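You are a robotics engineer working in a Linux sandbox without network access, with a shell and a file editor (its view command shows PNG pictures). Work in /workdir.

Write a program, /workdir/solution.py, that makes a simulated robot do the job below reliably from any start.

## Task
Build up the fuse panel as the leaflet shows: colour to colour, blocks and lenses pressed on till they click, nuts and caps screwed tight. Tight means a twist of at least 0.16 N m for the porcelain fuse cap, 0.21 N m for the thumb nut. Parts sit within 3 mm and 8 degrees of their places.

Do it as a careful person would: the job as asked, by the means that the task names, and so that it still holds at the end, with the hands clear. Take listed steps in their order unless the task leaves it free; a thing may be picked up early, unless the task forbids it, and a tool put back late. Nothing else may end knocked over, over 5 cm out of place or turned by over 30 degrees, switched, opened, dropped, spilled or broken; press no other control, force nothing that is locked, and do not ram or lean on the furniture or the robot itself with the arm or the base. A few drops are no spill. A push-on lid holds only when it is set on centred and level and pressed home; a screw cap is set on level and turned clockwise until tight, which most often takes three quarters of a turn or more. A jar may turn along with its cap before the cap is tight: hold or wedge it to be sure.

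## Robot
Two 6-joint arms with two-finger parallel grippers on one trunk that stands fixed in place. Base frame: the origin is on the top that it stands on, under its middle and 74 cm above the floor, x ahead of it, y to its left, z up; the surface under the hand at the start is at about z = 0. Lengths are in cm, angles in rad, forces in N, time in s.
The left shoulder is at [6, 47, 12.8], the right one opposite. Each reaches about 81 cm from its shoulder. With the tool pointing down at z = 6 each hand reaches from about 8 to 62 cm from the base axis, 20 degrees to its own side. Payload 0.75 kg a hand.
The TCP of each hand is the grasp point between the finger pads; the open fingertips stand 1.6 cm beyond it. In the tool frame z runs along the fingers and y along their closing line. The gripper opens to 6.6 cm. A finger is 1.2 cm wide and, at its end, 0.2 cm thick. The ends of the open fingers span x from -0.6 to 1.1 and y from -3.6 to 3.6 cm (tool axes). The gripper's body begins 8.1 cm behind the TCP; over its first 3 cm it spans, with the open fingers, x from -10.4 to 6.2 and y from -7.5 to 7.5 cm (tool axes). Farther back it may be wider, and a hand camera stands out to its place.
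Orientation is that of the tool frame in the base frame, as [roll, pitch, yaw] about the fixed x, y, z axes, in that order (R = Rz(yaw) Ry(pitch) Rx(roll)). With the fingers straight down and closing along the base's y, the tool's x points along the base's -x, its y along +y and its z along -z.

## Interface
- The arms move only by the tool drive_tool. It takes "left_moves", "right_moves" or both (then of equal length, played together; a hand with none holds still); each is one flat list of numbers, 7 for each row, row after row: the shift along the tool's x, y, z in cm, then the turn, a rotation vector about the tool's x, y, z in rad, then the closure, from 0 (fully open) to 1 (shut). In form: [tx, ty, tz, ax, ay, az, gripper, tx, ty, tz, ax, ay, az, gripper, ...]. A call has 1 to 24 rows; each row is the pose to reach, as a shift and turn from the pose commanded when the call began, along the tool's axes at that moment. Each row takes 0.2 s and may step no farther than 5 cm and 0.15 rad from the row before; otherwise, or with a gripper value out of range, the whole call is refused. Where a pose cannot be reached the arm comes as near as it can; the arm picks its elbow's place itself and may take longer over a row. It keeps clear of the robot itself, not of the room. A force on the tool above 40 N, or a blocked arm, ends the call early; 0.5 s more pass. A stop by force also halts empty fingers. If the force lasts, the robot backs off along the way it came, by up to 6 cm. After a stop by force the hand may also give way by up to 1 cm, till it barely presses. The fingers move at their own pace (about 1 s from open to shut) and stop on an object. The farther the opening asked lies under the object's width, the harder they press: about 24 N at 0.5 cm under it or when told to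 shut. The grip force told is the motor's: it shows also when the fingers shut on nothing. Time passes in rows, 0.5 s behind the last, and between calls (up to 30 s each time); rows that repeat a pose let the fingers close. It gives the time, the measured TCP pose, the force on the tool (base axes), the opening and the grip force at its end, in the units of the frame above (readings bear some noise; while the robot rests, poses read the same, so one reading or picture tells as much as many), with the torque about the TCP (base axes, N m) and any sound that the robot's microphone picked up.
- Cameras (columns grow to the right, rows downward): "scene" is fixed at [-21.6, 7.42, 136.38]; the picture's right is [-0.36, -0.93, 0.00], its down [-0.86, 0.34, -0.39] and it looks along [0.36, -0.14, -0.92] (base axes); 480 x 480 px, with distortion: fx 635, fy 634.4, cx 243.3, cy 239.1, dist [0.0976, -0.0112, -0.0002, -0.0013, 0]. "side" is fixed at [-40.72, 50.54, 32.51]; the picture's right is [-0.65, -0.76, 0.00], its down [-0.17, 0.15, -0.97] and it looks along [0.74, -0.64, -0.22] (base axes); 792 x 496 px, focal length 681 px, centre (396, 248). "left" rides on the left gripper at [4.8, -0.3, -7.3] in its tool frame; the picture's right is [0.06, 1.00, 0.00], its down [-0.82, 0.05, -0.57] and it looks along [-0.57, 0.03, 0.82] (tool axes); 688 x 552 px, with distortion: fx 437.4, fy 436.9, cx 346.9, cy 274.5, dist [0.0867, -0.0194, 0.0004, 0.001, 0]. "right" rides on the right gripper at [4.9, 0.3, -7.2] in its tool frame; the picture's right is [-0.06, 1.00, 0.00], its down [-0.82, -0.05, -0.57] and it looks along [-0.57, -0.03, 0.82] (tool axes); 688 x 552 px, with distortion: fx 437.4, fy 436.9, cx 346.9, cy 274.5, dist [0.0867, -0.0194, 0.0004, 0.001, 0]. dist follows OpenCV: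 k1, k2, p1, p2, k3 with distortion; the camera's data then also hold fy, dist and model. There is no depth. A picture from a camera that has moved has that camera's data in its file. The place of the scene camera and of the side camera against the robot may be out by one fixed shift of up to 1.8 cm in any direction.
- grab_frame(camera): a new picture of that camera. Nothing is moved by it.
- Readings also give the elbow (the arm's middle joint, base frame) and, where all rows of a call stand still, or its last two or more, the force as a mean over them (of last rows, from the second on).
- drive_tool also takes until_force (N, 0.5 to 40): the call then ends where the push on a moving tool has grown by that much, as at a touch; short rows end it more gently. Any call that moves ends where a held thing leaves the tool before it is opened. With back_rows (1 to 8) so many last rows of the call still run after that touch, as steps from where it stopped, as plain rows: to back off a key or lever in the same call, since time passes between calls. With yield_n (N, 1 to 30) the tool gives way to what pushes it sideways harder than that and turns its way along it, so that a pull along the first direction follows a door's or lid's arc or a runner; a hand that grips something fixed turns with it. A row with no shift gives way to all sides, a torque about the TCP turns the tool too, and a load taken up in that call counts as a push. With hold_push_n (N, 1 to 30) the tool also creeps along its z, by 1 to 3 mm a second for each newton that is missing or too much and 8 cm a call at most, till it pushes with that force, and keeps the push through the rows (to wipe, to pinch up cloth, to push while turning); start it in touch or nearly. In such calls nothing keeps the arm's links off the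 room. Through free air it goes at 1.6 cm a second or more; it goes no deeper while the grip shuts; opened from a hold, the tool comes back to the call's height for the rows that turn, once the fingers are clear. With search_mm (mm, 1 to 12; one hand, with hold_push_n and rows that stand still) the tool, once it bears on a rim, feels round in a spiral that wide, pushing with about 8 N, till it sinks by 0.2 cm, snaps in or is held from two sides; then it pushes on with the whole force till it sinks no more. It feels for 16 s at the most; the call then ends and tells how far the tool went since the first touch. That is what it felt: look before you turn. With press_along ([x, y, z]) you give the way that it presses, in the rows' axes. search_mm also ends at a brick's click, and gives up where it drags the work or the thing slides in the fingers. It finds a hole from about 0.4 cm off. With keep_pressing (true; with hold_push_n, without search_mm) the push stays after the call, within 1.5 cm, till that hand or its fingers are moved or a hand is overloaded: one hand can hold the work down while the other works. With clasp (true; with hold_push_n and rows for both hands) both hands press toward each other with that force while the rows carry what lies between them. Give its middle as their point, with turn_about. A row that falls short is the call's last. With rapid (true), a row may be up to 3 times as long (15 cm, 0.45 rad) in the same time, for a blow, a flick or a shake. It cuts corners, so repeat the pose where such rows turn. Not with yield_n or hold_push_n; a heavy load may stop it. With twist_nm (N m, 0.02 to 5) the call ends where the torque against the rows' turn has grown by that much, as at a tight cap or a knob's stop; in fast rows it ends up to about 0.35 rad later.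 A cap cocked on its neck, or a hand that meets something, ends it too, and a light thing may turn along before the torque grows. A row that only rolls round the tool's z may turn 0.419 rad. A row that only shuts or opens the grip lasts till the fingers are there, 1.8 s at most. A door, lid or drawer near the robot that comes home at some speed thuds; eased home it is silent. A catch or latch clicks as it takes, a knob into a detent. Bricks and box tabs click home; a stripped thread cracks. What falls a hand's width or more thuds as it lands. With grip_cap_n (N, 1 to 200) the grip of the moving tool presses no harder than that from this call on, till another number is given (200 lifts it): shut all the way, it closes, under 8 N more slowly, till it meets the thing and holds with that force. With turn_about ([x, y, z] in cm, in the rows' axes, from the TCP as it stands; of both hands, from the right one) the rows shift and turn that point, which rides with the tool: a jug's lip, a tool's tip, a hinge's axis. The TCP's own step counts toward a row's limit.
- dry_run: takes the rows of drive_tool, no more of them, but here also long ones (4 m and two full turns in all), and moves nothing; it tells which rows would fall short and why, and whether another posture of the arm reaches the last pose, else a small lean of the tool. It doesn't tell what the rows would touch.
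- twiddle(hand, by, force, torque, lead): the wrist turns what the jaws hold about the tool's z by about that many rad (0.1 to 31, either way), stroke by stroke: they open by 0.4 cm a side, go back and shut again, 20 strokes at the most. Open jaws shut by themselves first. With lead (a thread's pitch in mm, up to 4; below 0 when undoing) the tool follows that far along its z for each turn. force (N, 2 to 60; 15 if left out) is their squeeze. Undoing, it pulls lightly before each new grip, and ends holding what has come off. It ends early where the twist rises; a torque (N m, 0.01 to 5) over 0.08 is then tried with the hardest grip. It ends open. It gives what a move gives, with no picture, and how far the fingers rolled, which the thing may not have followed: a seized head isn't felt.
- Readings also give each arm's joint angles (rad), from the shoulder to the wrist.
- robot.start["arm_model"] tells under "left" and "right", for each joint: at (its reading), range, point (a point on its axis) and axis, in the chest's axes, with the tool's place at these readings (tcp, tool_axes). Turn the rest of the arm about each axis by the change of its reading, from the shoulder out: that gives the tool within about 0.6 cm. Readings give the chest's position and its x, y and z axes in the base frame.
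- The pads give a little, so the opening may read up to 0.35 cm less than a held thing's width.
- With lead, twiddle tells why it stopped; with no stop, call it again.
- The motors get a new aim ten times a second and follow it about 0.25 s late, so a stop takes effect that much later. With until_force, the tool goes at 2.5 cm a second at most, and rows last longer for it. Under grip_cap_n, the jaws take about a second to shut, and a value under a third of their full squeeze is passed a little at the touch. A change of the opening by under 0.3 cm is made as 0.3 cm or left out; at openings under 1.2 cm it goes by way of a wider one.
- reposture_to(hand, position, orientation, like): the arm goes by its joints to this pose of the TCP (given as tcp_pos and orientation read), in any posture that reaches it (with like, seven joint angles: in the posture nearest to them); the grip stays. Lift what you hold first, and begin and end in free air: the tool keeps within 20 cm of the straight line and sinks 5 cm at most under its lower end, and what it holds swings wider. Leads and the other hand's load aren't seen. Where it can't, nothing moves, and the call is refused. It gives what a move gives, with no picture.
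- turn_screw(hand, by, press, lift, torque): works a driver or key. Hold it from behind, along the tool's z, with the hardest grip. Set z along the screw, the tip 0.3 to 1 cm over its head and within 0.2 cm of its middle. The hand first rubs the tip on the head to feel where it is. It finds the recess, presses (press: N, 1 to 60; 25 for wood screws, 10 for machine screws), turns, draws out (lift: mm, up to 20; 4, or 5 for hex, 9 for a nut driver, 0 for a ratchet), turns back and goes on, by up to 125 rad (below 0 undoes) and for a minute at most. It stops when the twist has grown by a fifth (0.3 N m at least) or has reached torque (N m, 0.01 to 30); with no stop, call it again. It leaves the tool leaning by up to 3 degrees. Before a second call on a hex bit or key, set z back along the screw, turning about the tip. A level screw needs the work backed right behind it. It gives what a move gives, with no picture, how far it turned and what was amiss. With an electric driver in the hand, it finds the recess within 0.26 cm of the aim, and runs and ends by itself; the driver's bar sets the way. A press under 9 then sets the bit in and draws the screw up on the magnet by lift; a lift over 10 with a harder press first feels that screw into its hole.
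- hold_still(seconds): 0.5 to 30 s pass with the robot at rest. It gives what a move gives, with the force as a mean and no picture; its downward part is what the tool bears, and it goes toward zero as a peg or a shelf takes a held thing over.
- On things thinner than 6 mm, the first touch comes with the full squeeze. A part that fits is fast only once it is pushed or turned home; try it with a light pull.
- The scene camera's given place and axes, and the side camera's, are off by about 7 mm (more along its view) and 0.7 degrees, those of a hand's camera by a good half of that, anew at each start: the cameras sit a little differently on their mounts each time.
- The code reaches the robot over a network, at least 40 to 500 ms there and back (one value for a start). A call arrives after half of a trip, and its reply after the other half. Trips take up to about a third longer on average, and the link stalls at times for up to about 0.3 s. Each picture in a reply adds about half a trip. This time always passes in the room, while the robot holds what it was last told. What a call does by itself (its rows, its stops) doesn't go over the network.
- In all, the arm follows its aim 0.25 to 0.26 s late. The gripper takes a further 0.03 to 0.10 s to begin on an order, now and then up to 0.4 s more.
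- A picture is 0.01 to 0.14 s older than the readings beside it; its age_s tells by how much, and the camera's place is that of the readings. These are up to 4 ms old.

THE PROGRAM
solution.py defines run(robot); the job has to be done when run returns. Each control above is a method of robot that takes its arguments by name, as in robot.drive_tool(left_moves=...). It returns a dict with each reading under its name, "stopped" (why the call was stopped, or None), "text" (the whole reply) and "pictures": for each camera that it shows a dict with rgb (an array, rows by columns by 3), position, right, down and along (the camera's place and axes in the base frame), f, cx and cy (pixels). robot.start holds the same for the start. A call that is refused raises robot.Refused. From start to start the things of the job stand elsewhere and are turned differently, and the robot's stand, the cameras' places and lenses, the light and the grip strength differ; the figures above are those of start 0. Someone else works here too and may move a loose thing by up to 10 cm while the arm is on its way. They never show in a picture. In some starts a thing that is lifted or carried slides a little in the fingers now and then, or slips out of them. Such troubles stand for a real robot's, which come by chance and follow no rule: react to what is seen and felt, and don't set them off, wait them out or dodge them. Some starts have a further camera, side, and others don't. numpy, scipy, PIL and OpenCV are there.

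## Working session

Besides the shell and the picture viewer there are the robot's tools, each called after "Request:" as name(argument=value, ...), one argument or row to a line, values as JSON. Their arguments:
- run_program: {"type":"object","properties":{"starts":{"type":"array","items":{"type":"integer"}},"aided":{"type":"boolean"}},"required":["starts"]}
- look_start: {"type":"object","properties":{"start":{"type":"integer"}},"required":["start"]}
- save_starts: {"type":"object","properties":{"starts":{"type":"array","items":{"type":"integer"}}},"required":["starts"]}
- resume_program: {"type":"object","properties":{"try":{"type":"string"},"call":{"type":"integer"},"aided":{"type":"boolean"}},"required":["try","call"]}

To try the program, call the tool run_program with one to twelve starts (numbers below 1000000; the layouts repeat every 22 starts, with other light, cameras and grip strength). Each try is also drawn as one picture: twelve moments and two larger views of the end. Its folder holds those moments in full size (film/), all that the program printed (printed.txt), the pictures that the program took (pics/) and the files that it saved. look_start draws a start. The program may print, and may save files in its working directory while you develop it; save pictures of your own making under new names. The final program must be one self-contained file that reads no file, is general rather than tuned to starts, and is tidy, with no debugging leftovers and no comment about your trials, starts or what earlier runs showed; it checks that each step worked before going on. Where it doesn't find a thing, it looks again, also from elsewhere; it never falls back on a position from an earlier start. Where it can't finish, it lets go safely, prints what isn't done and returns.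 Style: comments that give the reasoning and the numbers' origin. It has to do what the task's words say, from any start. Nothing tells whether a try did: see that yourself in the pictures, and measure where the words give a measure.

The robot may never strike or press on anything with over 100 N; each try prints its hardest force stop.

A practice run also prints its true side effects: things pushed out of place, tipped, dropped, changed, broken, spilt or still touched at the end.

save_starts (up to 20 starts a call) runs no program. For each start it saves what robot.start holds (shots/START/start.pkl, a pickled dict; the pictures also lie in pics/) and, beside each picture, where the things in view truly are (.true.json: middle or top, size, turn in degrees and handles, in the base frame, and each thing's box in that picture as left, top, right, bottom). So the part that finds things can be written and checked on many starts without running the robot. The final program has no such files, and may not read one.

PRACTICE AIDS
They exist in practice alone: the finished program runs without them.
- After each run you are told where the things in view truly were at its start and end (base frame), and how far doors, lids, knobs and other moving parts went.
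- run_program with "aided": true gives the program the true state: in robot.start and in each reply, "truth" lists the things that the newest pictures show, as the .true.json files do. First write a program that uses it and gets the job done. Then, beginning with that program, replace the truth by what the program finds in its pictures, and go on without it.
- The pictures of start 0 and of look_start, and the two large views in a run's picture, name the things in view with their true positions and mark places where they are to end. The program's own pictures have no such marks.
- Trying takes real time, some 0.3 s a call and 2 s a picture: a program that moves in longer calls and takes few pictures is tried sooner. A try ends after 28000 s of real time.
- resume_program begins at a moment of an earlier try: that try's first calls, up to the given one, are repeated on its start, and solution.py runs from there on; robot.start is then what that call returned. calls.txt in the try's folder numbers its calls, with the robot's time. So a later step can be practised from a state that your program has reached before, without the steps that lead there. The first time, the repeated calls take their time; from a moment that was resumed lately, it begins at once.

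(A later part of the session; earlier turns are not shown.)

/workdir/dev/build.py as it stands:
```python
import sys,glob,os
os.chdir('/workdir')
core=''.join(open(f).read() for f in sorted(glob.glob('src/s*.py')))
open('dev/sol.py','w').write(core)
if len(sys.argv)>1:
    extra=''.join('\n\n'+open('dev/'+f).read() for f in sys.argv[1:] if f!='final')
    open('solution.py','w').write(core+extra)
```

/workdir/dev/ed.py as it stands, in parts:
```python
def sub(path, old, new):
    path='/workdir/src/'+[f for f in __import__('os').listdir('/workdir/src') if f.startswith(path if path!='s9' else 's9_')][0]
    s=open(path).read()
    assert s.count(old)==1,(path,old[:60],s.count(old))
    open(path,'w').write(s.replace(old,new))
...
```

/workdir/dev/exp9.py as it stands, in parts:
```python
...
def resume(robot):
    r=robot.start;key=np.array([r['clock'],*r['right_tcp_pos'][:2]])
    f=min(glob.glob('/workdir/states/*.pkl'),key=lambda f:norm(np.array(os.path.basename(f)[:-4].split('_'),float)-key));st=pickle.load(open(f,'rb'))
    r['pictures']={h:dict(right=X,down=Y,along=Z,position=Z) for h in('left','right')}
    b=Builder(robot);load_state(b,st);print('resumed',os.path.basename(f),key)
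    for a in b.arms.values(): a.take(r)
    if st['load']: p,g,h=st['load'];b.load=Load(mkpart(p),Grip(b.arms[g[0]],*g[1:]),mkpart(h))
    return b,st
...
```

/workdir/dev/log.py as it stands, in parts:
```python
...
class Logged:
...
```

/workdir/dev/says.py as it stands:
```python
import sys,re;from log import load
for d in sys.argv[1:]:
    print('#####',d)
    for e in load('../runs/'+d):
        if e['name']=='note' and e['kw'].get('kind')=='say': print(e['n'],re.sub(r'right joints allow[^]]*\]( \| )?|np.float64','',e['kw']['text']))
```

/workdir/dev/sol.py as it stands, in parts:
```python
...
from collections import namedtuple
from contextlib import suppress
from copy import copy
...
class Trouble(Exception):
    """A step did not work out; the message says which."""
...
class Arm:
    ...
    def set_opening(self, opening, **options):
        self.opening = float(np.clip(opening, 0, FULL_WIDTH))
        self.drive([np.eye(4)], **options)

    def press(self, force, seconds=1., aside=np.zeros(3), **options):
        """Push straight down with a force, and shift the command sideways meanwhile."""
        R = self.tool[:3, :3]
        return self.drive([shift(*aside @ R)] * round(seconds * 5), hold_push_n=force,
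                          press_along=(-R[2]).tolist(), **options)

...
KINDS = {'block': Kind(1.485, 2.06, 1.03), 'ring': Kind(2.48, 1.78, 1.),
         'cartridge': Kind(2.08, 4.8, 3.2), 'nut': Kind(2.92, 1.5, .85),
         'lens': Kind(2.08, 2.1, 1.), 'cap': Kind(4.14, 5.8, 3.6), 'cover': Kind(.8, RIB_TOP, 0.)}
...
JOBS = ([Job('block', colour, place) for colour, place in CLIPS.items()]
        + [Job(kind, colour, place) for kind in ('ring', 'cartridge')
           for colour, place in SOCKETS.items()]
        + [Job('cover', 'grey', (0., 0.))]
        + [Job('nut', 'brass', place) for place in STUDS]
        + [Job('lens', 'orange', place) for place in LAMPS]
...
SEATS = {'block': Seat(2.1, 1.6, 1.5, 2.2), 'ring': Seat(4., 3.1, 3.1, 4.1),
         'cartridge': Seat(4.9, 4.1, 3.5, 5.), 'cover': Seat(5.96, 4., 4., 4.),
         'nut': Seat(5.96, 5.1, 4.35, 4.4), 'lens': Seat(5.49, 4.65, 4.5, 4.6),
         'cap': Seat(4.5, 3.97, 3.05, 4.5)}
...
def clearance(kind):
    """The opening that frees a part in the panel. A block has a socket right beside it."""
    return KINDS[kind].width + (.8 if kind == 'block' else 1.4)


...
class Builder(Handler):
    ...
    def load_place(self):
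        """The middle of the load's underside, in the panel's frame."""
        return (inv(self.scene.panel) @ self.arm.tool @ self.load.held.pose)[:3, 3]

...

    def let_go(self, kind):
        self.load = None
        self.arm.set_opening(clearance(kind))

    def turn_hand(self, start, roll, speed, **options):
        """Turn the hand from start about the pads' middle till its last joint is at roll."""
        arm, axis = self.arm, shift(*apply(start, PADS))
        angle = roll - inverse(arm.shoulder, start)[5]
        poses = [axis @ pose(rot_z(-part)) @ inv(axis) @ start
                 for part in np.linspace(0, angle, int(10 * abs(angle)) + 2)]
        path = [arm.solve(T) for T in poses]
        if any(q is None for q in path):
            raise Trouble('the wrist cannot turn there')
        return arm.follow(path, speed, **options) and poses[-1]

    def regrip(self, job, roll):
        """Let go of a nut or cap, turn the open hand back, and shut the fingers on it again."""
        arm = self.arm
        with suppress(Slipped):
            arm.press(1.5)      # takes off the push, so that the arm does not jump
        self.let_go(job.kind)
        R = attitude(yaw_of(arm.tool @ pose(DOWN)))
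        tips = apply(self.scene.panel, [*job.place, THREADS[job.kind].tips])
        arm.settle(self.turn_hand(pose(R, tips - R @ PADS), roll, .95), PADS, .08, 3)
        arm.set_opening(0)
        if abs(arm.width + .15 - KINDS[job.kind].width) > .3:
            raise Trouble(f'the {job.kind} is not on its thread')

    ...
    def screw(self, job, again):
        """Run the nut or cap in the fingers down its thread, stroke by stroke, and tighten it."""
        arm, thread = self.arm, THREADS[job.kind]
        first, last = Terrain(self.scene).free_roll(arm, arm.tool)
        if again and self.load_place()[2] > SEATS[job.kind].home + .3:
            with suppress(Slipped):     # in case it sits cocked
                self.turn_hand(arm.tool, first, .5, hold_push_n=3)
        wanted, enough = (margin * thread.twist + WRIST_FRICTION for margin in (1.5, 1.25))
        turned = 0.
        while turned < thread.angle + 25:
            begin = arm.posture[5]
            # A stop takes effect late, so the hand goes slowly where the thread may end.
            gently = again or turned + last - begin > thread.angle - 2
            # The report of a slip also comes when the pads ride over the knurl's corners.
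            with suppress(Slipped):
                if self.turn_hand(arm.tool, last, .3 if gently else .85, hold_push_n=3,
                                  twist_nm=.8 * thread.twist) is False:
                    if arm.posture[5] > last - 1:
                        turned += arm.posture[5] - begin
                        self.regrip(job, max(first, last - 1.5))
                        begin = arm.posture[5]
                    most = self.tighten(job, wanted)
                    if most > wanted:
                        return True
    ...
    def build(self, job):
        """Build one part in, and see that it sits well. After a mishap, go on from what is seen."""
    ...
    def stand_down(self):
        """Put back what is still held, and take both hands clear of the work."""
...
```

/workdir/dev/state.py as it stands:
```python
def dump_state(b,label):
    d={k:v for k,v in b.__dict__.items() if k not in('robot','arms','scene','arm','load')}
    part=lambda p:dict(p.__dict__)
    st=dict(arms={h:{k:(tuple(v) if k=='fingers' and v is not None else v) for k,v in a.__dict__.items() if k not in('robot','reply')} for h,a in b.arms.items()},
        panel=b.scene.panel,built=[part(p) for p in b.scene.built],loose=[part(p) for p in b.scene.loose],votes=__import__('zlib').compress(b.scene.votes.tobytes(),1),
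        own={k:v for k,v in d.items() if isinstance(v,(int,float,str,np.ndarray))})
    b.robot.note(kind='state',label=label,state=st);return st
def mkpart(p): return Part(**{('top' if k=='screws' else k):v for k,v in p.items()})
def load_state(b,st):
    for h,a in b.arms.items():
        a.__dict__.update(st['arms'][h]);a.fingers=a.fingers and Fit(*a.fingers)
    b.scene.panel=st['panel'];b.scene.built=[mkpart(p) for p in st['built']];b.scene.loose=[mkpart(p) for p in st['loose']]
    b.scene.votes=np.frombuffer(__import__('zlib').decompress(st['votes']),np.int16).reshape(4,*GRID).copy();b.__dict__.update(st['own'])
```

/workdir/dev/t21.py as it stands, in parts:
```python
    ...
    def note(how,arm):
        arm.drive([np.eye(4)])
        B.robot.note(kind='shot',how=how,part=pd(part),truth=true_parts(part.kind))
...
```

```bash
cd /workdir; cat src/s4_arm.py; cat src/s9z_run.py; cat src/s0_about.py
```

```text
# -------------------------------------------------------------------- arms

# Friction holds each joint until the command leads it by about this much (rad).
DEAD_BAND = np.array([.005, .007, .0075, .002, .002, .0055])
FULL_WIDTH = 6.6
SHOULDERS = {'left': np.array([6., 47., 12.8]), 'right': np.array([6., -47., 12.8])}


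def read_pose(reply, hand):
    roll, pitch, yaw = reply[hand + '_orientation']
    return pose(rot_z(yaw) @ rot_y(pitch) @ rot_x(roll), reply[hand + '_tcp_pos'])


class Arm:
    """One arm, addressed by true poses: it allows for the readings' errors and for friction."""

    def __init__(self, robot, hand):
        self.robot, self.hand = robot, hand
        self.shoulder = SHOULDERS[hand]
        self.signs = np.array([-1, 1, 1, -1, 1, -1]) if hand == 'left' else np.ones(6)
        self.take(robot.start)
        self.given_mount = inv(self.read) @ camera_pose(robot.start['pictures'][hand])
        self.mount = self.given_mount
        self.offset, self.flex = np.zeros(6), np.zeros(6)
        self.gain = np.ones(3, np.float32)
        self.fingers, self.sightings, self.calibrated = None, [], False
        self.play = np.zeros(6)         # how far the command leads each joint
        self.opening = FULL_WIDTH       # the opening last asked for
        self.heard = ''                 # the sounds since this was last emptied

    def take(self, reply):
        self.reply = reply
        self.read = read_pose(reply, self.hand)
        self.joints = np.delete(reply[self.hand + '_joint angles'], 2) * self.signs
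        self.width = reply[self.hand + '_width']

    def error(self, q):
        """By how much the true joint angles exceed the readings."""
        return self.offset + self.flex * weight_torque(self.shoulder, q)

    def corrected(self, read, joints):
        return (read @ inv(forward(self.shoulder, joints))
                @ forward(self.shoulder, joints + self.error(joints)))

    @property
    def tool(self):
        return self.corrected(self.read, self.joints)

    @property
    def posture(self):
        q = inverse(self.shoulder, self.tool)
        return self.joints + self.error(self.joints) if q is None else q

    def leeway(self, q):
        """How far each joint is from the nearer end of its range."""
        return np.minimum(q - self.offset - JOINT_LOW, JOINT_HIGH - q + self.offset)

    def solve(self, T):
        """The true joint angles for a tool pose, or None if it is out of range."""
        q = inverse(self.shoulder, T)
        return q if q is not None and self.leeway(q).min() > 0 else None

    def look(self):
        picture = self.robot.grab_frame(camera=self.hand)['pictures'][self.hand]
        return View(self, picture)

    def drive(self, steps, **options):
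        """One call through poses in the tool's frame; False if a stop asked for ends it."""
        rows = [[*step[:3, 3], *rotvec(step[:3, :3]), 1 - self.opening / FULL_WIDTH]
                for step in steps]
        try:
            self.take(self.robot.drive_tool(**{self.hand + '_moves': np.ravel(rows).tolist()},
                                            **options))
        except self.robot.Refused as refusal:
            raise Trouble(f'a move of the {self.hand} arm was refused: {refusal}') from None
        self.heard += self.reply.get('heard') or ''
        stopped = self.reply['stopped']
        if stopped or 'hold_push_n' in options:
            self.play = np.zeros(6)
        if stopped and 'left the tool' in stopped:
            raise Slipped(f'a part slipped out of the {self.hand} hand')
        if stopped and not options.keys() & {'until_force', 'twist_nm', 'search_mm'}:
            raise Trouble(f'the {self.hand} arm was stopped: {stopped}')
        return not stopped

    def strides(self, path):
        """Each step of a joint path in rows: a row may go 5 cm and turn 0.15 rad."""
        poses = [forward(self.shoulder, q) for q in path]
        steps = np.array([difference(b, a) for a, b in zip(poses, poses[1:])])
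        return np.maximum(norm(steps[:, :3], axis=1) / 4.8, norm(steps[:, 3:], axis=1) / .144)

    def follow(self, path, speed=.85, **options):
        """Go through true joint angles at a share of the top speed, easing in and out."""
        here, play = self.posture, self.play
        path = np.array([here, *path])
        distance = np.r_[0, np.cumsum(self.strides(path) + 1e-6)]
        count = int(distance[-1] / speed + min(1.5, 4 * distance[-1])) + 1
        ramp = np.minimum(np.minimum(np.arange(count) + 1, np.arange(count, 0, -1) * .8), 2)
        marks = np.cumsum(ramp) / ramp.sum() * distance[-1]
        stations = np.array([np.interp(marks, distance, joint) for joint in path.T]).T
        commands = [here - self.error(here) + play]
        turning_point = here
        for q in stations:
            # The command leads each joint by its dead band, the way it has to go.
            moving = abs(q - turning_point) > .0006
            play = np.where(moving, DEAD_BAND * np.sign(q - turning_point), play)
            turning_point = np.where(moving, q, turning_point)
            command = q - self.error(q) + play
            pieces = int(self.strides([commands[-1], command])[0]) + 1
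            commands += list(np.linspace(commands[-1], command, pieces + 1)[1:])
        # A joint that is left at the edge of its dead band creeps on, so the lead is taken back.
        commands += [commands[-1], commands[-1] - .8 * play]
        poses = [forward(self.shoulder, q) for q in commands]
        while len(poses) > 1:
            # About 20 rows a call keep its whole turn under half a revolution.
            count = 20 if len(poses) > 23 else len(poses) - 1
            if not self.drive([inv(poses[0]) @ T for T in poses[1:count + 1]], **options):
                return False
            poses = poses[count:]
        # After a short move, what a joint fell short by still lies in its play.
        small = abs(path - here).max(0) < .03
        self.play = np.clip(.2 * play + small * (path[-1] - self.posture), -DEAD_BAND, DEAD_BAND)
        return True

    def line(self, start, end):
        """Joint angles along the straight line between two poses, or None if out of range."""
        step = difference(end, start)
        count = int(max(norm(step[:3]), 15 * norm(step[3:]))) + 1
        path = [self.solve(nudged(start, step * (i + 1) / count)) for i in range(count)]
        return None if any(q is None for q in path) else path

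    def slide(self, T, speed=.5, **options):
        path = self.line(self.tool, T)
        if path is None:
            raise Trouble(f'the {self.hand} arm cannot reach that far')
        return self.follow(path, speed, **options)

    def settle(self, T, point=np.zeros(3), tolerance=.03, tries=5):
        """Bring a point that rides on the tool to where the tool pose T puts it.

        The big joints stick and slip by a millimetre or so; the last of the
        sideways error is taken out with the wrist, which tilts the tool by 0.3
        degrees for each millimetre.
        """
        for _ in range(tries):
            tool = self.tool
            miss = np.r_[apply(T, point) - apply(tool, point), difference(T, tool)[3:]]
            if norm(miss[:3]) > .25 or norm(miss[3:]) > .03:
                self.slide(T)
            elif norm(miss[:2]) > tolerance or abs(miss[5]) > tolerance / 5:
                q = self.posture
                J = jacobian(self.shoulder, q, apply(tool, point))[[0, 1, 5], 3:]
                self.follow([q + np.r_[0, 0, 0, np.linalg.solve(J, miss[[0, 1, 5]])]])
            else:
                break

    def set_opening(self, opening, **options):
        self.opening = float(np.clip(opening, 0, FULL_WIDTH))
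        self.drive([np.eye(4)], **options)

    def press(self, force, seconds=1., aside=np.zeros(3), **options):
        """Push straight down with a force, and shift the command sideways meanwhile."""
        R = self.tool[:3, :3]
        return self.drive([shift(*aside @ R)] * round(seconds * 5), hold_push_n=force,
                          press_along=(-R[2]).tolist(), **options)

    @property
    def twist(self):
        """The torque (N m) that the wrist exerts, clockwise from above."""
        return -self.read[:3, 2] @ self.reply[self.hand + '_torque']

    def find_fingers(self, views):
        """Where the open fingers truly are, in the tool's frame that the given mount implies."""
        view = copy(views[0])
        view.rgb = np.mean([v.rgb for v in views], axis=0).astype(np.uint8)     # blurs all else
        model = finger_shapes(view.width)
        drawing = dict(camera=self.given_mount, behind='any', hidden=view.rim)
        fits = []
        for corner in product((-.6, 0, .6), repeat=3):      # edges within a finger can mislead
            start = scan(view, model, shift(*corner), np.array([.6, .6, .6, 0, 0, 0]), **drawing)
            fits.append(fit(view, model, np.eye(4), [.5] * 3 + [.006] * 3, (16, 10, 6, 4, 3),
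                            start=start, spacing=4, **drawing))
        return max(fits, key=lambda found: found.quality)

    def note_panel(self, view, found):
        """Keep a sighting of the panel for the calibration."""
        # The arm's own scatter, 0.3 mm and 0.1 degrees at the hand, as it shows at the panel.
        lever = np.eye(6)
        lever[:3, 3:] = np.cross(np.eye(3), found.pose[:3, 3] - view.tool[:3, 3]).T
        scatter = lever @ np.diag(np.square([.03] * 3 + [.002] * 3)) @ lever.T
        self.sightings.append((view.read, view.joints, view.camera, found.pose,
                               whitening(found.information, scatter)))

    def misses(self, x, panel):
        """Adopt the calibration x; how far the fingers and the panel then are from their pictures.

        x holds the joints' offsets, their flex per N m and the mount's error,
        in units of their usual spread.
        """
        self.offset = x[:6] * [.02, .02, .02, .05, .05, .05]
        self.flex = [0, 0, .0008, -.0055, -.006, 0] + x[6:12] * [0, .0005, .001, .002, .002, 0]
        self.mount = nudged(self.given_mount, x[12:] * [.4, .4, .4, .01, .01, .01])
        weight = whitening(self.fingers.information, np.diag(np.square([.015] * 3 + [.002] * 3)))
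        rows = [weight @ difference(self.given_mount @ inv(self.mount), self.fingers.pose)]
        for read, joints, assumed, seen, weight in self.sightings:
            camera = self.corrected(read, joints) @ self.mount
            rows.append(weight @ difference(assumed @ inv(camera) @ panel, seen))
        return np.concatenate(rows)


def whitening(information, scatter):
    covariance = np.linalg.inv(information + 1e-3 * np.eye(6)) + scatter
    return np.linalg.cholesky(np.linalg.inv(covariance)).T


def calibrate(arms, guess):
    """Calibrate the arms so that all their sightings show one panel, flat on the table."""
    def panel(x):
        return nudged(guess, x[:6] * [3, 3, .02, .001, .001, .2])

    def misses(x):
        own = x[6:].reshape(-1, 18)
        return np.concatenate([x] + [arm.misses(y, panel(x)) for arm, y in zip(arms, own)])

    x = least_squares(misses, np.zeros(6 + 18 * len(arms)), loss='soft_l1', f_scale=2,
                      max_nfev=15).x
    misses(x)
    for arm in arms:
        arm.calibrated = True
    return panel(x)

    def stand_down(self):
        """Put back what is still held, and take both hands clear of the work."""
        with suppress(*MISHAPS):
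            self.empty_hands()
        self.load = None
        for arm in self.arms.values():
            with suppress(*MISHAPS):
                self.park(arm)


def run(robot):
    builder, to_do = Builder(robot), list(JOBS)
    try:
        builder.survey()
        while to_do:
            builder.build(to_do[0])
            del to_do[0]
        print('The panel is built up.')
    except MISHAPS as trouble:
        print(f'Stopped, as {trouble}.')
        print('Not done: ' + ', '.join(f'{job.colour} {job.kind}' for job in to_do) + '.')
    builder.stand_down()
"""Builds up the fuse panel as its leaflet shows.

The order is the leaflet's: terminal blocks, gauge rings, cartridges, cover,
thumb nuts, lenses, fuse caps. Only the hands' cameras are used.

1. Both hands look over the table. Views of the panel from many postures
   calibrate each arm, whose readings are some degrees off.
2. Each part is looked at again just before it is picked. If it lies on its
   side or out of the right hand's reach, it is first set down anew.
3. Over its place, part and panel are measured in one picture, so that the
   arm's remaining error cancels.
4. A part counts as built in when it was felt to be fast (a click, its depth,
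   the twist) and is then seen to sit well. If not, the step is taken up again
   from what the camera shows.
"""
```

```bash
cd /workdir/dev; cat t22.py; echo ------; cat c9.py; echo ------; cat mk.sh; echo -----; cat exp9.py; echo ----; cat t23.py; echo; cat t24.py; cat ed.py
```

```text
def run(robot):
    global B
    robot=Logged(robot)
    try:
        r=robot.start;st=pickle.load(open(glob.glob('/workdir/states/%s_*.pkl'%STATE)[0],'rb'))
        r['pictures']={h:dict(right=X,down=Y,along=Z,position=Z) for h in('left','right')}
        B=Builder(robot);load_state(B,st);B.robot.note(kind='state',label='resumed',state=st)
        for a in B.arms.values(): a.take(r)
        if st['load']: p,g,h=st['load'];B.load=Load(mkpart(p),Grip(B.arms[g[0]],*g[1:]),mkpart(h))
        def once(): del B.make_room; raise Trouble('test')
        B.make_room=once
        for job in JOBS[st['job']:][:COUNT]:
            B.build(job);print('built',job,B.arm.heard)
        B.stand_down()
    except Exception: print(traceback.format_exc()[-900:])
------
SEED=1;DROPS=dict(block=2,ring=1,cartridge=1,cover=2,nut=2,lens=1,cap=1)
------
cd /workdir/dev && python3 build.py log.py state.py "$@" && cd .. && python3 -c "import solution" && echo built
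-----
import traceback,re,os,glob,functools
np.set_printoptions(precision=2,suppress=True,linewidth=200)
B=None
def say(*a): B.robot.note(kind='say',text=' '.join(str(x) for x in a))
def extra(r): return ' | '.join(l for l in r['text'].split('\n') if 'out of reach' in l or not re.match(r'(clock|left|right|chest|stops so far)',l)).replace('(right hand): the ','').replace('stopped in row','STOP').replace('force on the tool changed by as much as was asked','force').split('; the commanded')[0]
def state(a):
    s=''
    if B.load is not None and B.load.grip.arm is a:
        p=inv(B.scene.panel)@a.tool@B.load.held.pose;s='part %s tilt %.1f'%(p[:3,3],np.degrees(np.arccos(min(p[2,2],1))))
    elif B.scene.panel is not None:
        p=inv(B.scene.panel)@a.tool;s='tips %s tilt %.1f'%(apply(p,TIP*Z),np.degrees(np.arccos(min(-p[2,2],1))))
    return '%s q6 %.3f F %s tw %.3f w %.2f/%.0f %s'%(s,a.joints[5],a.reply[a.hand+'_force'],a.twist,a.width,a.reply[a.hand+'_finger_force'],extra(a.reply))
def hook(cls,name,after=None,before=None):
    f=getattr(cls,name)
    @functools.wraps(f)
    def g(s,*a,**k):
        if before: before(s,*a,**k)
        r=f(s,*a,**k)
        if after: after(s,r,*a,**k)
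        return r
    setattr(cls,name,g)
VERB=[False]
for nm in ('slide','settle','press','set_opening'):
    hook(Arm,nm,lambda s,r,*a,nm=nm,**k:VERB[0] and say('  ',nm,*[('%.2f'%x) for x in a if np.isscalar(x)],k or '',state(s)))
hook(Builder,'turn_hand',lambda s,r,start,roll,speed,**k:k.get('twist_nm') and say('   stroke',state(s.arm)[:150],truth(JOB[0].kind,np.array(JOB[0].place))[0]))
JOB=[None];TW=[]
hook(Builder,'screw',None,lambda s,job,again:(JOB.__setitem__(0,job),verb(False)))
hook(Builder,'regrip',lambda s,r,*a:say('   hold',state(s.arm)))
hook(Builder,'fasten',lambda s,r,job,again=False:say(' fasten',job.kind,again,'->',r))
hook(Builder,'take_again',None,lambda s,job,part:(say(' take_again',job.kind),verb(True)))
hook(Builder,'salvage',lambda s,r,job:verb(False),lambda s,job:(say(' salvage',job.kind),verb(True)))
hook(Builder,'find_stray',lambda s,r,job:say(' stray',r and (str(r),apply(inv(s.scene.panel),r.waist),r.pose[:3,2],'%.2f'%r.score),'truth',truth(JOB[0].kind,np.zeros(2),16)))
hook(Handler,'empty_hands',lambda s,r:say(' empty_hands'))
hook(Builder,'build',None,lambda s,job:JOB.__setitem__(0,job))
hook(Arm,'drive',lambda s,r,*a,**k:TW.append('%.2f'%s.twist+('!'+s.reply['heard'] if s.reply.get('heard') else '')))
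hook(Builder,'tighten',lambda s,r,job,m:say('   tighten',r>m,'%.2f'%r,*TW,state(s.arm)),lambda s,job,m:TW.clear())
def verb(v): VERB[0]=v
hook(Builder,'install',lambda s,r,job:verb(False),lambda s,job:(dump(s,'install',job),verb(True)))
pd=lambda p:p and dict(p.__dict__)
hook(Handler,'inspect',lambda s,r,arm,part:say(' inspect',arm.hand,part,part.waist,'%.2f'%part.score,'->',r and (r.waist-part.waist,'%.2f up %.1f top %.1f'%(r.score,r.pose[2,2],r.top))),lambda s,arm,part:s.robot.note(kind='inspect',part=pd(part)))
hook(Handler,'choose',lambda s,r,k,c:say(' choose',r[0],'cost %.1f'%r[1].cost,r[1].grip.arm.hand,'tilt %.0f'%np.degrees(np.arccos(-r[1].grip.tool[2,2])),r[1].target and r[1].target.waist))
hook(Handler,'search',None,lambda s,k,c,p:say(' search',k,c,p[0]))
OLD={}
def refit0(s,view,behind='table'): OLD['h']=s.load.held;s.robot.note(kind='refit',held=pd(s.load.held),behind=behind,panel=s.scene.panel)
hook(Handler,'refit',lambda s,r,*a:say(' refit',r.pose[:3,3],difference(r.pose,OLD['h'].pose)[[0,2,4]]*[10,10,57],'%.2f w %.2f'%(r.score,s.load.grip.arm.width)),refit0)
hook(Builder,'take_aim',lambda s,r:say(' aim',difference(s.scene.panel,OLD['p'])*[10,10,10,57,57,57],'%.2f %d'%(OLD['f'].quality,OLD['f'].count)),lambda s:OLD.update(p=level(s.scene.panel)))
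_fit=fit
def fit(*a,**k): OLD['f']=_fit(*a,**k);return OLD['f']
def truth(kind,xy,far=3.2):
    T=B.arm.reply.get('truth') or [];tr=[t for t in T if t['name']=='fuse panel']
    if tr:
        TP=pose(rot_z(np.radians(tr[0]['yaw'])),[*tr[0]['centre'][:2],0])
        return [(apply(inv(TP),t['centre'])[:2]-xy,t['tilt'],t['foot_top_z']) for t in T if kind in t['name'] and norm(apply(inv(TP),t['centre'])[:2]-xy)<far],tr[0]['centre'][:2],tr[0]['yaw']
    return ('',)
_sip=seen_in_place
def seen_in_place(view,panel,job):
    r=_sip(view,panel,job)
    B.robot.note(kind='seated',job=tuple(job),panel=panel,built=[pd(p) for p in B.scene.built])
    say(' seated',job.kind,r.pose[:3,3]-[*job.place,SEATS[job.kind].home],'tilt %.1f q %.2f'%(np.degrees(np.arccos(min(r.pose[2,2],1))),r.score),sits_well(job,r),'truth',truth(job.kind,np.array(job.place)))
    return r
def trouble(s):
    if sys.exc_info()[1] is None and OLD.get('t'): say('TROUBLE',OLD.pop('t'));verb(False)
import sys
_ti=Trouble.__init__
def ti(s,m): _ti(s,m);B and (say('TROUBLE',m,[f.name for f in traceback.extract_stack()[-7:-1] if f.name!='g']),print('trouble:',m[:60]),verb(False))
Trouble.__init__=ti
def dump(b,label,job=None):
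    st=dump_state(b,label);st['job']=job and JOBS.index(job);st['label']=label
    st['load']=b.load and (pd(b.load.part),(b.load.grip.arm.hand,*b.load.grip[1:]),pd(b.load.held))
    os.makedirs('/workdir/states',exist_ok=True);r=max((a.reply for a in b.arms.values()),key=lambda r:r['clock'])
    pickle.dump(st,open('/workdir/states/%.1f_%.2f_%.2f.pkl'%(r['clock'],*r['right_tcp_pos'][:2]),'wb'))
    say('@@',label,job and job[:2],'call',b.robot.n,'t',r['clock'])
def resume(robot):
    r=robot.start;key=np.array([r['clock'],*r['right_tcp_pos'][:2]])
    f=min(glob.glob('/workdir/states/*.pkl'),key=lambda f:norm(np.array(os.path.basename(f)[:-4].split('_'),float)-key));st=pickle.load(open(f,'rb'))
    r['pictures']={h:dict(right=X,down=Y,along=Z,position=Z) for h in('left','right')}
    b=Builder(robot);load_state(b,st);print('resumed',os.path.basename(f),key)
    for a in b.arms.values(): a.take(r)
    if st['load']: p,g,h=st['load'];b.load=Load(mkpart(p),Grip(b.arms[g[0]],*g[1:]),mkpart(h))
    return b,st
def run(robot):
    global B
    robot=Logged(robot);first=0
    try:
        if robot.start['clock']>0:
            B,st=resume(robot);first=st['job'];B.robot.note(kind='state',label='resumed',state=st)
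            if st['label']=='install':
                JOB[0]=JOBS[first]
                try: B.install(JOBS[first]);B.find_seated(JOBS[first]);first+=1
                except Trouble: pass
        else:
            B=Builder(robot);B.survey()
            say('survey',[(len(a.sightings),round(a.fingers.quality,2)) for a in B.arms.values()],B.scene.panel[:3,3],' '.join('%s %.2f,'%(p,p.score) for p in B.scene.loose))
        for job in JOBS[first:][:globals().get('COUNT',99)]:
            dump(B,'job',job)
            try: B.build(job)
            except MISHAPS as e:
                print('FAILED',job,e);say('FAILED',job)
                break
        globals().get('AFTER',lambda:0)()
        B.stand_down();print('clock',B.arm.reply['clock'],'calls',robot.n)
    except Exception: print(traceback.format_exc()[-900:])

hook(Arm,'drive',lambda s,r,*a,**k:'out of reach' in s.reply['text'] and say('  GUARD',s.hand,s.read[:3,3],s.joints,re.search(r'out of reach.*?(\(.*\))',s.reply['text'])[1]))
hook(Handler,'pick',lambda s,r,part,grip:say(' picked',part,r))
hook(Builder,'take_out',lambda s,r,job,part:(say(' taken out',truth(job.kind,np.zeros(2),60)),verb(False)),lambda s,job,part:(say(' take_out',job.kind,truth(job.kind,np.array(job.place))),verb(True)))
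hook(Builder,'set_aside',None,lambda s,t:say(' set_aside',t.waist))
hook(Handler,'put_down',None,lambda s,t:VERB[0] and say(' put_down; panel',[(x['centre'],x.get('tilt'),x['yaw']) for x in (B.arm.reply.get('truth') or []) if x['name']=='fuse panel']))
----
class Dropped(BaseException): pass
FZ=dict(left=0,pending=None,rng=None)
_install=Builder.install
def where(kind,colour):
    T=B.arm.reply.get('truth') or [];P=B.scene.panel
    return [(apply(inv(P),t['centre']).round(1),t['tilt']) for t in T if kind in t['name'] and (colour in t['name'] or colour not in SOCKETS)]
def staged(s,job):
    if FZ['pending'] is not None:
        say('RECOVERED held',job.kind,'after',s.robot.n-FZ['pending']);FZ['pending']=None
    if FZ['left']<=0: return _install(s,job)
    FZ['left']-=1;rng=FZ['rng'];arm=s.arm;seat=SEATS[job.kind];turn=s.best_turn(job)
    phase=rng.choice(['table','over','above','above'] if job.kind!='cover' else ['over','above'])
    centre=apply(s.load.held.pose,[0,0,KINDS[job.kind].height/2]);small=job.kind=='cover'
    def tilted(T,a):
        if small: a*=.15
        U=T@shift(*centre)@pose(rot_y(a))@shift(*-centre);return U if arm.solve(U) is not None and not Terrain(s.scene).blocked(arm,U,arm.width) else T
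    if phase=='table':
        T=shift(z=rng.uniform(1,6))@arm.tool
        if arm.solve(T) is not None: arm.slide(tilted(T,rng.uniform(-.6,.6)))
    else:
        H=s.holding_at(job,HOVER,turn);s.travel(arm,H)
        if phase=='over':
            T=shift(*rng.uniform(-4,4,2),.5)@H
            if arm.solve(T) is not None and not Terrain(s.scene).blocked(arm,T,arm.width): arm.slide(tilted(T,rng.uniform(-.4,.4)))
        else:
            s.take_aim();T=shift(*rng.uniform(-.5,.5,2),0)@s.holding_at(job,rng.uniform(seat.entry+1,HOVER),turn)
            arm.slide(tilted(T,rng.uniform(-.25,.25)),.3,until_force=12)
    z=s.load_place()
    arm.set_opening(arm.width+.6);arm.drive([np.eye(4)]*3)
    below=[p for p in where(job.kind,job.colour)]
    with suppress(Trouble):
        arm.slide(shift(z=2)@arm.tool)
    with suppress(Trouble): arm.set_opening(0)
    say('DROP',job.kind,job.colour,phase,'from',z,'w %.2f'%arm.width,where(job.kind,job.colour))
    FZ['pending']=s.robot.n;verb(False)
    raise Dropped()
Builder.install=staged
hook(Builder,'find_panel',lambda s,r:say(' lies',where(JOB[0].kind,JOB[0].colour)))
def run(robot):
    global B
    robot=Logged(robot)
    try:
        B=Builder(robot);B.survey();FZ['rng']=np.random.default_rng(SEED+int(abs(B.scene.panel[0,3])*100))
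        for job in JOBS:
            dump(B,'job',job);FZ['left']=DROPS.get(job.kind,1);FZ['pending']=None
            while True:
                try:
                    B.build(job);say('DONE',job.kind,where(job.kind,job.colour),FZ['pending'] and 'RECOVERED in place after %d'%(robot.n-FZ['pending']));break
                except Dropped:
                    def once(): del B.make_room; raise Slipped('staged')
                    B.make_room=once;dump(B,'dropped',job)
                except MISHAPS as e:
                    print('FAILED',job,e);say('FAILED',job,where(job.kind,job.colour))
                    with suppress(*MISHAPS): B.empty_hands()
                    B.load=None;B.scene.built[JOBS.index(job):]=[at_home(job)];break
        B.stand_down();print('clock',B.arm.reply['clock'],'calls',robot.n)
    except Exception: print(traceback.format_exc()[-900:])
Trouble.__init__=lambda s,m:(_ti(s,m),B and (say('TROUBLE',m,[f.name for f in traceback.extract_stack()[-7:-1] if f.name!='g']),verb(False)))[0]

SEED=2;DROPS=dict(block=0,ring=0,cartridge=0,cover=2,nut=1,lens=1,cap=1);TRIES=4
def run(robot):
    global B
    robot=Logged(robot);fails=0
    try:
        B=Builder(robot);B.survey();FZ['rng']=np.random.default_rng(SEED+int(abs(B.scene.panel[0,3])*100))
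        for job in JOBS:
            dump(B,'job',job);FZ['left']=DROPS.get(job.kind,1);FZ['pending']=None
            while True:
                try:
                    B.build(job);say('DONE',job.kind,where(job.kind,job.colour),FZ['pending'] and 'RECOVERED in place after %d'%(robot.n-FZ['pending']));break
                except Dropped:
                    def once(): del B.make_room; raise Slipped('staged')
                    B.make_room=once;dump(B,'dropped',job)
                except MISHAPS as e:
                    print('FAILED',job,e);say('FAILED',job,where(job.kind,job.colour));fails+=1+(job.kind=='cover')
                    with suppress(*MISHAPS): B.empty_hands()
                    B.load=None;B.scene.built[JOBS.index(job):]=[at_home(job)];break
            if fails>1: break
        B.stand_down();print('clock',B.arm.reply['clock'],'calls',robot.n)
    except Exception: print(traceback.format_exc()[-900:])
def sub(path, old, new):
    path='/workdir/src/'+[f for f in __import__('os').listdir('/workdir/src') if f.startswith(path if path!='s9' else 's9_')][0]
    s=open(path).read()
    assert s.count(old)==1,(path,old[:60],s.count(old))
    open(path,'w').write(s.replace(old,new))
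def between(path, a, b, new):
    path='/workdir/src/'+[f for f in __import__('os').listdir('/workdir/src') if f.startswith(path if path!='s9' else 's9_')][0]
    s=open(path).read();assert s.count(a)==1,(a,s.count(a));i=s.index(a);j=len(s) if b is None else s.index(b,i)
    open(path,'w').write(s[:i]+new+s[j:])
```

```bash
cd /workdir; cat src/s2_models.py | sed -n 1,159p; cd dev; for s in 11 3 16; do python3 says.py 028_start$s | grep '@@ dropped' | grep cap; done
```

```text
# ------------------------------------------------------------------ models
# A model is a list of convex shapes. Dimensions were measured by fitting
# these shapes to hand-camera pictures from many sides.

# layer: higher ones cover lower ones. foot: edges below this z lie in their
# own shadow and are not used. facing: a flat mark that shows to this side only.
# glossy: a flat face that may mirror a lamp.
Shape = namedtuple('Shape', 'points colour layer foot facing glossy',
                   defaults=(0, -99., None, False))


def lathe(profile, x=0., y=0., sides=32):
    """Points of a body of revolution with the given (radius, z) profile."""
    a = np.arange(sides) * 2 * np.pi / sides
    return np.concatenate([np.c_[x + r * np.cos(a), y + r * np.sin(a), np.full(sides, z)]
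                           for r, z in profile])


def box(x, y, size_x, size_y, bottom, top, rounding=0.):
    signs = np.array(list(product((-1, 1), repeat=3)))
    half = np.array([size_x, size_y, top - bottom]) / 2 - rounding
    corners = signs * half + [x, y, (bottom + top) / 2]
    if not rounding:
        return corners
    octant = [[np.cos(a) * np.cos(e), np.sin(a) * np.cos(e), np.sin(e)]
              for a in np.radians([0, 30, 60, 90]) for e in np.radians([0, 30, 60])] + [Z]
    return (corners[:, None] + rounding * signs[:, None] * np.array(octant)).reshape(-1, 3)


# The panel's frame: x along the board, y toward the sockets, z = 0 on the table.
BOARD = (26., 13.6, 1.4)
SOCKETS = {'green': (-6.5, 3.), 'red': (0., 3.), 'blue': (6.5, 3.)}
CLIPS = {'blue': (-10.8, 2.6), 'green': (10.8, 2.6)}
LAMPS = [(-6.5, -4.2), (0., -4.2), (6.5, -4.2)]
STUDS = [(-10.8, -4.2), (10.8, -4.2)]
POSTS = [(-10.8, 6.25), (10.8, 6.25)]
NECK_TOP, SPACER_TOP, BULB_TOP, STUD_TOP = 4.01, 3.95, 5.49, 5.96
PLATE, RIB_Y, RIB_TOP = .3, -1., 1.7        # the cover's thickness, and the rib that it is held by


def bare_panel():
    top = BOARD[2]
    shapes = [Shape(box(0, 0, 25.91, 13.55, 0, top, .08), 'board', 0, 1.)]
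    for x, y in SOCKETS.values():
        shapes += [Shape(box(x, y, 5.15, 5.15, top, 3.01, .2), 'white', 2, 2.5),
                   Shape(lathe([(1.65, 3.01), (1.65, 3.91), (1.55, NECK_TOP)], x, y), 'brass', 3),
                   Shape(lathe([(1.35, NECK_TOP)], x, y), 'any', 3)]
    for x, y in LAMPS:
        shapes += [Shape(lathe([(.71, top), (.71, 4.37)], x, y), 'black', 4),
                   Shape(lathe([(.54, 4.37), (.54, 5.16), (.38, BULB_TOP)], x, y), 'bulb', 4)]
    for colour, (x, y) in CLIPS.items():
        shapes.append(Shape(box(x, y, 1.43, 4.6, top, top), colour, 1))
        for end in (-1, 1):
            shapes += [Shape(box(x, y + end * 2.1, 2.2, 1.1, top, 2.), 'any', 2),
                       Shape(box(x, y + end * 2.51, 2.2, .28, 2., 2.), 'steel', 2.5)]
    for places, radius in ((STUDS, .8), (POSTS, .4)):
        for x, y in places:
            shapes += [Shape(lathe([(radius, top), (radius, SPACER_TOP)], x, y), 'any', 4),
                       Shape(lathe([(radius, SPACER_TOP)], x, y), 'steel', 4)]
    for x, y in STUDS:
        shapes.append(Shape(lathe([(.39, SPACER_TOP), (.39, 5.76), (.24, STUD_TOP)], x, y),
                            'steel', 4))
    return shapes


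def disc(radius, z, colour, x=0., y=0., layer=0, side=1, glossy=False):
    return Shape(lathe([(radius, z)], x, y), colour, layer, facing=side * Z, glossy=glossy)


@lru_cache(maxsize=None)
def part_model(kind, colour, lying=False):
    """A part's shapes, upright as it is built in, with z = 0 at its underside."""
    if kind == 'ring' and lying:        # the light falls on its wall, and its hole hardly shows
        return [Shape(lathe([(1.22, 0), (1.22, 1.78)]), colour),
                disc(1.22, 1.78, colour), disc(1.22, 0, colour, side=-1)]
    if kind == 'ring':
        return [Shape(lathe([(1.24, 0), (1.24, 1.78)]), 'dark ' + colour, foot=.5),
                disc(1.24, 1.78, colour, glossy=True), disc(.57, 1.58, 'black', layer=1),
                disc(1.24, 0, colour, side=-1), disc(.57, 0, 'black', layer=1, side=-1)]
    if kind == 'nut':
        return [Shape(lathe([(.85, 0), (.85, .5)]), 'brass', foot=.3),
                Shape(lathe([(1.46, .5), (1.46, 1.5)]), 'dark brass', foot=.3),
                disc(1.46, 1.5, 'brass', glossy=True), disc(.42, 1.5, 'dark brass'),
                disc(1.46, .5, 'brass', side=-1, glossy=True), disc(.45, 0, 'black', side=-1)]
    if kind == 'lens':
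        return [Shape(lathe([(1.04, 0), (1.04, 1.66), (.84, 1.97), (.3, 2.1)]), 'orange'),
                disc(.72, 0, 'any', side=-1)]
    if kind == 'block':
        return [Shape(box(0, 0, 1.485, 4.6, 0, 2.06, .1), colour)] + [
            disc(.26, 2.1, 'brass', y=y, layer=1) for y in (-1.45, -.48, .48, 1.45)]
    if kind == 'cartridge':
        body = [(.5, 0, 1.25, 'any'), (1.04, 1.25, 2.2, 'dark white'), (1.04, 2.2, 3.75, colour),
                (1.04, 3.75, 4.5, 'white'), (.9, 4.5, 4.8, 'steel')]
        return [Shape(lathe([(r, low), (r, high)]), coat, glossy=coat == 'steel')
                for r, low, high, coat in body] + [disc(.535, 4.8, colour)]
    if kind == 'cap':
        return [Shape(lathe([(1.97, 0), (1.97, 1.42)]), 'brass'), disc(1.75, 0, 'any', side=-1),
                Shape(lathe([(2.07, 1.42), (2.07, 5.3), (1.77, 5.8)]), 'white'),
                disc(1.77, 5.8, 'white'), disc(.66, 5.8, 'dark grey')]
    # The cover, in the frame of the panel that it fits.
    shapes = [Shape(box(0, 0, 26, 13.6, PLATE, PLATE), 'grey'),
              Shape(box(0, RIB_Y, 17.5, .8, PLATE, RIB_TOP), 'any', 2)]
    for name, (x, y) in SOCKETS.items():
        shapes += [Shape(lathe([(2.79, PLATE)], x, y + .03, 64), name, 1),
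                   Shape(lathe([(2.4, PLATE)], x, y + .03, 64), 'any', 1)]
    return shapes + [disc(radius, PLATE, 'table', x, y, 1)
                     for places, radius in ((LAMPS, .83), (STUDS, .47)) for x, y in places]


def placed(model, T, layer, floor):
    """What shows above a floor of a model that is moved into another model's frame."""
    shapes = [s._replace(points=apply(T, s.points), layer=layer + s.layer / 100, foot=floor + .1,
                         facing=None if s.facing is None else T[:3, :3] @ s.facing) for s in model]
    return [s._replace(points=np.maximum(s.points, [-99, -99, floor]))
            for s in shapes if s.points[:, 2].max() > floor + .05]


def muted(model):
    """Shapes that hide what lies behind them, but whose own edges are not used."""
    return [shape._replace(colour='any') for shape in model]


def panel_model(built):
    """The panel with the parts built in. Their edges are not used, as they sit with some play."""
    model = bare_panel()
    layer, floor = 4, NECK_TOP
    for cover in (part for part in built if part.kind == 'cover'):
        # Little of the panel itself shows now, so it is located by its cover.
        layer, floor = 9, cover.pose[2, 3] + PLATE
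        plate = [s._replace(points=apply(cover.pose, s.points), layer=(5, 6, 9)[s.layer],
                            colour='any' if s.colour == 'table' else s.colour)
                 for s in cover.model]
        standing = placed([shape for shape in model if shape.layer == 4], np.eye(4), layer, floor)
        model = muted(model + standing) + plate
    for part in built:
        if part.kind == 'block':
            model += muted(placed(part.model, part.pose, 2.7, 2.))
        elif part.kind != 'cover':
            model += muted(placed(part.model, part.pose, layer, floor))
    return model


def finger_shapes(width):
    """The edges of both fingers that the hand's camera sees, in the tool's frame."""
    blade = np.array([[.873, 0, 1.6], [.873, .132, 1.6], [-.13, 0, 1.586],
                      [-2.148, .565, -4], [1.585, 1.782, -2]])
    return [Shape((blade + [0, width / 2, 0]) * [1, side, 1], 'black', foot=-1.95)
            for side in (-1, 1)]


def finger_screens(width):
    """Hulls that cover all of the fingers and their carriages in the hand's picture."""
    blade = [[.873, 0, 1.6], [.873, .132, 1.6], [-.13, 0, 1.586],
             [-3.05, .82, -6.5], [1.98, 2.7, -4]]
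    carriage = [[2.52, .6, -4.2], [2.52, 9, -4.2], [-3.05, 9, -6.5], [-3.05, .82, -6.5]]
    return [(np.array(hull) + [0, width / 2, 0]) * [1, side, 1]
            for hull in (blade, carriage) for side in (-1, 1)]
1455 @@ dropped ('cap', 'white') call 1455 t 3003.1
1776 @@ dropped ('cap', 'white') call 1776 t 3669.4
1229 @@ dropped ('cap', 'white') call 1229 t 2416.6
1528 @@ dropped ('cap', 'white') call 1528 t 3075.6
1273 @@ dropped ('cap', 'white') call 1273 t 2773.3
1436 @@ dropped ('cap', 'white') call 1436 t 3131.4
```

```bash
cd /workdir; grep -n "KINDS = " -A12 src/s5_parts.py; grep -n "BUILD_GRIPS" src/*.py | head; cd dev; python3 says.py 028_start11 | awk '$1>=1450 && $1<=1520' | cut -c1-230
```

```text
8:KINDS = {'block': Kind(1.485, 2.06, 1.03), 'ring': Kind(2.48, 1.78, 1.),
9-         'cartridge': Kind(2.08, 4.8, 3.2), 'nut': Kind(2.92, 1.5, .85),
10-         'lens': Kind(2.08, 2.1, 1.), 'cap': Kind(4.14, 5.8, 3.6), 'cover': Kind(.8, RIB_TOP, 0.)}
11-# Which parts a patch of each colour may belong to. Caps come first, since
12-# their brass collars would pass for nuts.
13-SEEDS = {'white': ('cap',), 'red': ('ring', 'cartridge'), 'green': ('ring', 'cartridge', 'block'),
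14-         'blue': ('ring', 'cartridge', 'block'), 'orange': ('lens',), 'brass': ('nut',)}
15-ON_TABLE = (1., 1., .03, .004, .004, .3)        # spread of a pose that rests on the table
16-ROUGHLY = (3., 3., 3., .1, .1, .1)              # the same, seen by an arm not yet calibrated
17-ASLANT = (3., 3., 3., .3, .3, .3)               # the same for what has fallen on other things
18-
19-
20-@dataclass(eq=False)
src/s7_motion.py:176:BUILD_GRIPS = {'block': 1., 'ring': 1.15, 'cartridge': 3., 'nut': .4, 'lens': .6, 'cap': 3.6,
src/s7_motion.py:197:        rib = np.array([0, RIB_Y, BUILD_GRIPS['cover']])
src/s7_motion.py:238:        point = apply(part.pose, [0, RIB_Y * (part.kind == 'cover'), BUILD_GRIPS[part.kind]])
src/s9_building.py:333:        poses = self.poses_over(job, height + BUILD_GRIPS[job.kind], arm.opening, axis)
1450  refit [0.33 0.03 4.89] [ 0.03 -0.    0.  ] 0.66 w 4.01
1450  aim [-0.37  0.04  0.03  0.02 -0.1   0.01] 0.86 267
1455 DROP cap white above from [-6.03  2.11  6.23] w 0.00 [(array([-6.2,  3.4,  6.9]), 0)]
1455 @@ dropped ('cap', 'white') call 1455 t 3003.1
1455 TROUBLE staged ['_run_code', '<module>', 'run', 'build', 'once']
1456  search cap white [28.74 -8.5 ]
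1473  empty_hands
1475  lies [(array([-6.2,  3.3,  6.9]), 0)]
1478  seated cap [0.08 0.07 0.97] tilt 1.2 q 0.77 False truth ([(array([-0.  , -0.07]), 0, [4.0, 9.8])], [27.0, -14.8], -88.0)
1481  seated cap [-0.01  0.03  0.98] tilt 0.8 q 0.79 False truth ([(array([-0.  , -0.07]), 0, [4.0, 9.8])], [27.0, -14.8], -88.0)
1484  seated cap [0.02 0.01 0.98] tilt 0.4 q 0.76 False truth ([(array([-0.  , -0.07]), 0, [4.0, 9.8])], [27.0, -14.8], -88.0)
1484  take_again cap
1486    slide 0.50 {'until_force': 14} tips [-6.03  2.91  8.81] tilt 0.2 q6 2.581 F [-0.5, 1.2, 1.1] tw -0.000 w 5.50/0 
1487    slide 0.25 {'until_force': 14} tips [-6.25  3.    7.83] tilt 0.2 q6 2.569 F [0.4, 0.4, 0.8] tw 0.000 w 5.50/0 
1487    settle 0.12 3.00  tips [-6.25  3.    7.83] tilt 0.2 q6 2.569 F [0.4, 0.4, 0.8] tw 0.000 w 5.50/0 
1488    set_opening 0.00  tips [-6.22  3.02  7.82] tilt 0.2 q6 2.569 F [0.1, 0.1, 1.6] tw -0.010 w 4.08/32 
1489 TROUBLE a part slipped out of the right hand ['turn_hand', 'follow', 'drive']
1491    stroke part [-8.46  0.7   2.57] tilt 3.2 q6 2.864 F [-2.3, -0.7, 4.5] tw 0.013 w 0.00/25  [(array([-0.05,  0.01]), 0, [4.0, 9.8])]
1497 TROUBLE the right arm was stopped: stopped in row 6 (right hand): the arm was blocked (hand on something outside); the commanded pose is now the measured one ['slide', 'follow', 'drive']
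1499  empty_hands
1503  lies [(array([-10.9,   2.3,   6.4]), 90)]
1506  seated cap [ 0.02 -0.08  0.03] tilt 0.2 q 0.16 True truth ([], [30.1, -14.0], -102.0)
1510  seated cap [ 0.07  0.07 -0.11] tilt 0.5 q 0.20 True truth ([], [30.1, -14.0], -102.0)
1513  seated cap [ 0.13 -0.06 -0.09] tilt 2.8 q 0.21 True truth ([], [30.1, -14.0], -102.0)
1513  salvage cap
1513  choose white cap cost 4.9 left tilt 35 [20.   5.   3.6]
1516  choose white cap cost 4.9 left tilt 35 [20.   5.   3.6]
1518  choose white cap cost 4.9 left tilt 35 [20.   5.   3.6]
1520  inspect left white cap [14.45 21.85  2.07] 0.93 -> (array([-0.14, -0.05,  0.03]), '0.96 up 0.0 top 0.0')
```

```bash
cd /workdir/dev; grep -n "contextlib" ../src/*.py; cat > e30.py <<'EOF'
from ed import *
sub('s1','from contextlib import suppress','from contextlib import contextmanager, suppress')
sub('s9','''    def let_go(self, kind):
        self.load = None
        self.arm.set_opening(clearance(kind))
''','''    def let_go(self, kind):
        """Open the fingers, unless they have slipped off: then they would lever at the part."""
        self.load = None
        if self.arm.width > .2:
            self.arm.set_opening(clearance(kind))

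    @contextmanager
    def on_knurl(self, kind):
        """Pass over the report of a slip if the pads have only ridden over a knurl's corners."""
        try:
            yield
        except Slipped:
            if self.arm.width < KINDS[kind].width - .6:
                raise
''')
sub('s9','''        with suppress(Slipped):
            arm.press(1.5)      # takes off the push, so that the arm does not jump
''','''        with self.on_knurl(job.kind):
            arm.press(1.5)      # takes off the push, so that the arm does not jump
''')
sub('s9','''        if again and self.load_place()[2] > SEATS[job.kind].home + .3:
            with suppress(Slipped):     # in case it sits cocked
                self.turn_hand(arm.tool, first, .5, hold_push_n=3)
''','')
sub('s9','''            # The report of a slip also comes when the pads ride over the knurl's corners.
            with suppress(Slipped):
''','''            with self.on_knurl(job.kind):
''')
EOF
PYTHONPATH=. python3 e30.py; echo "STATE='3003.1';COUNT=1" > c9.py; sh mk.sh exp9.py c9.py t22.py; ls ../states | grep -E '^(3003.1|3075.6|2773.3|3131.4|3669.4|2416.6)'
```

```text
../src/s1_geometry.py:2:from contextlib import suppress
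built
2416.6_32.80_-4.77.pkl
2773.3_7.88_-15.43.pkl
3003.1_29.02_-8.69.pkl
3075.6_19.02_-18.96.pkl
3131.4_14.07_-18.52.pkl
3669.4_31.30_-20.39.pkl
```

```bash
cd /workdir/dev; cat > t25.py <<'EOF'
def run(robot):
    global B
    robot=Logged(robot)
    try:
        B,st=resume(robot);B.robot.note(kind='state',label='resumed',state=st)
        def once(): del B.make_room; raise Trouble('test')
        B.make_room=once
        for job in JOBS[st['job']:][:COUNT]:
            B.build(job);print('built',job,B.arm.heard)
        B.stand_down()
    except Exception: print(traceback.format_exc()[-900:])
EOF
echo "COUNT=1" > c9.py; sh mk.sh exp9.py c9.py t25.py
```

```text
built
```

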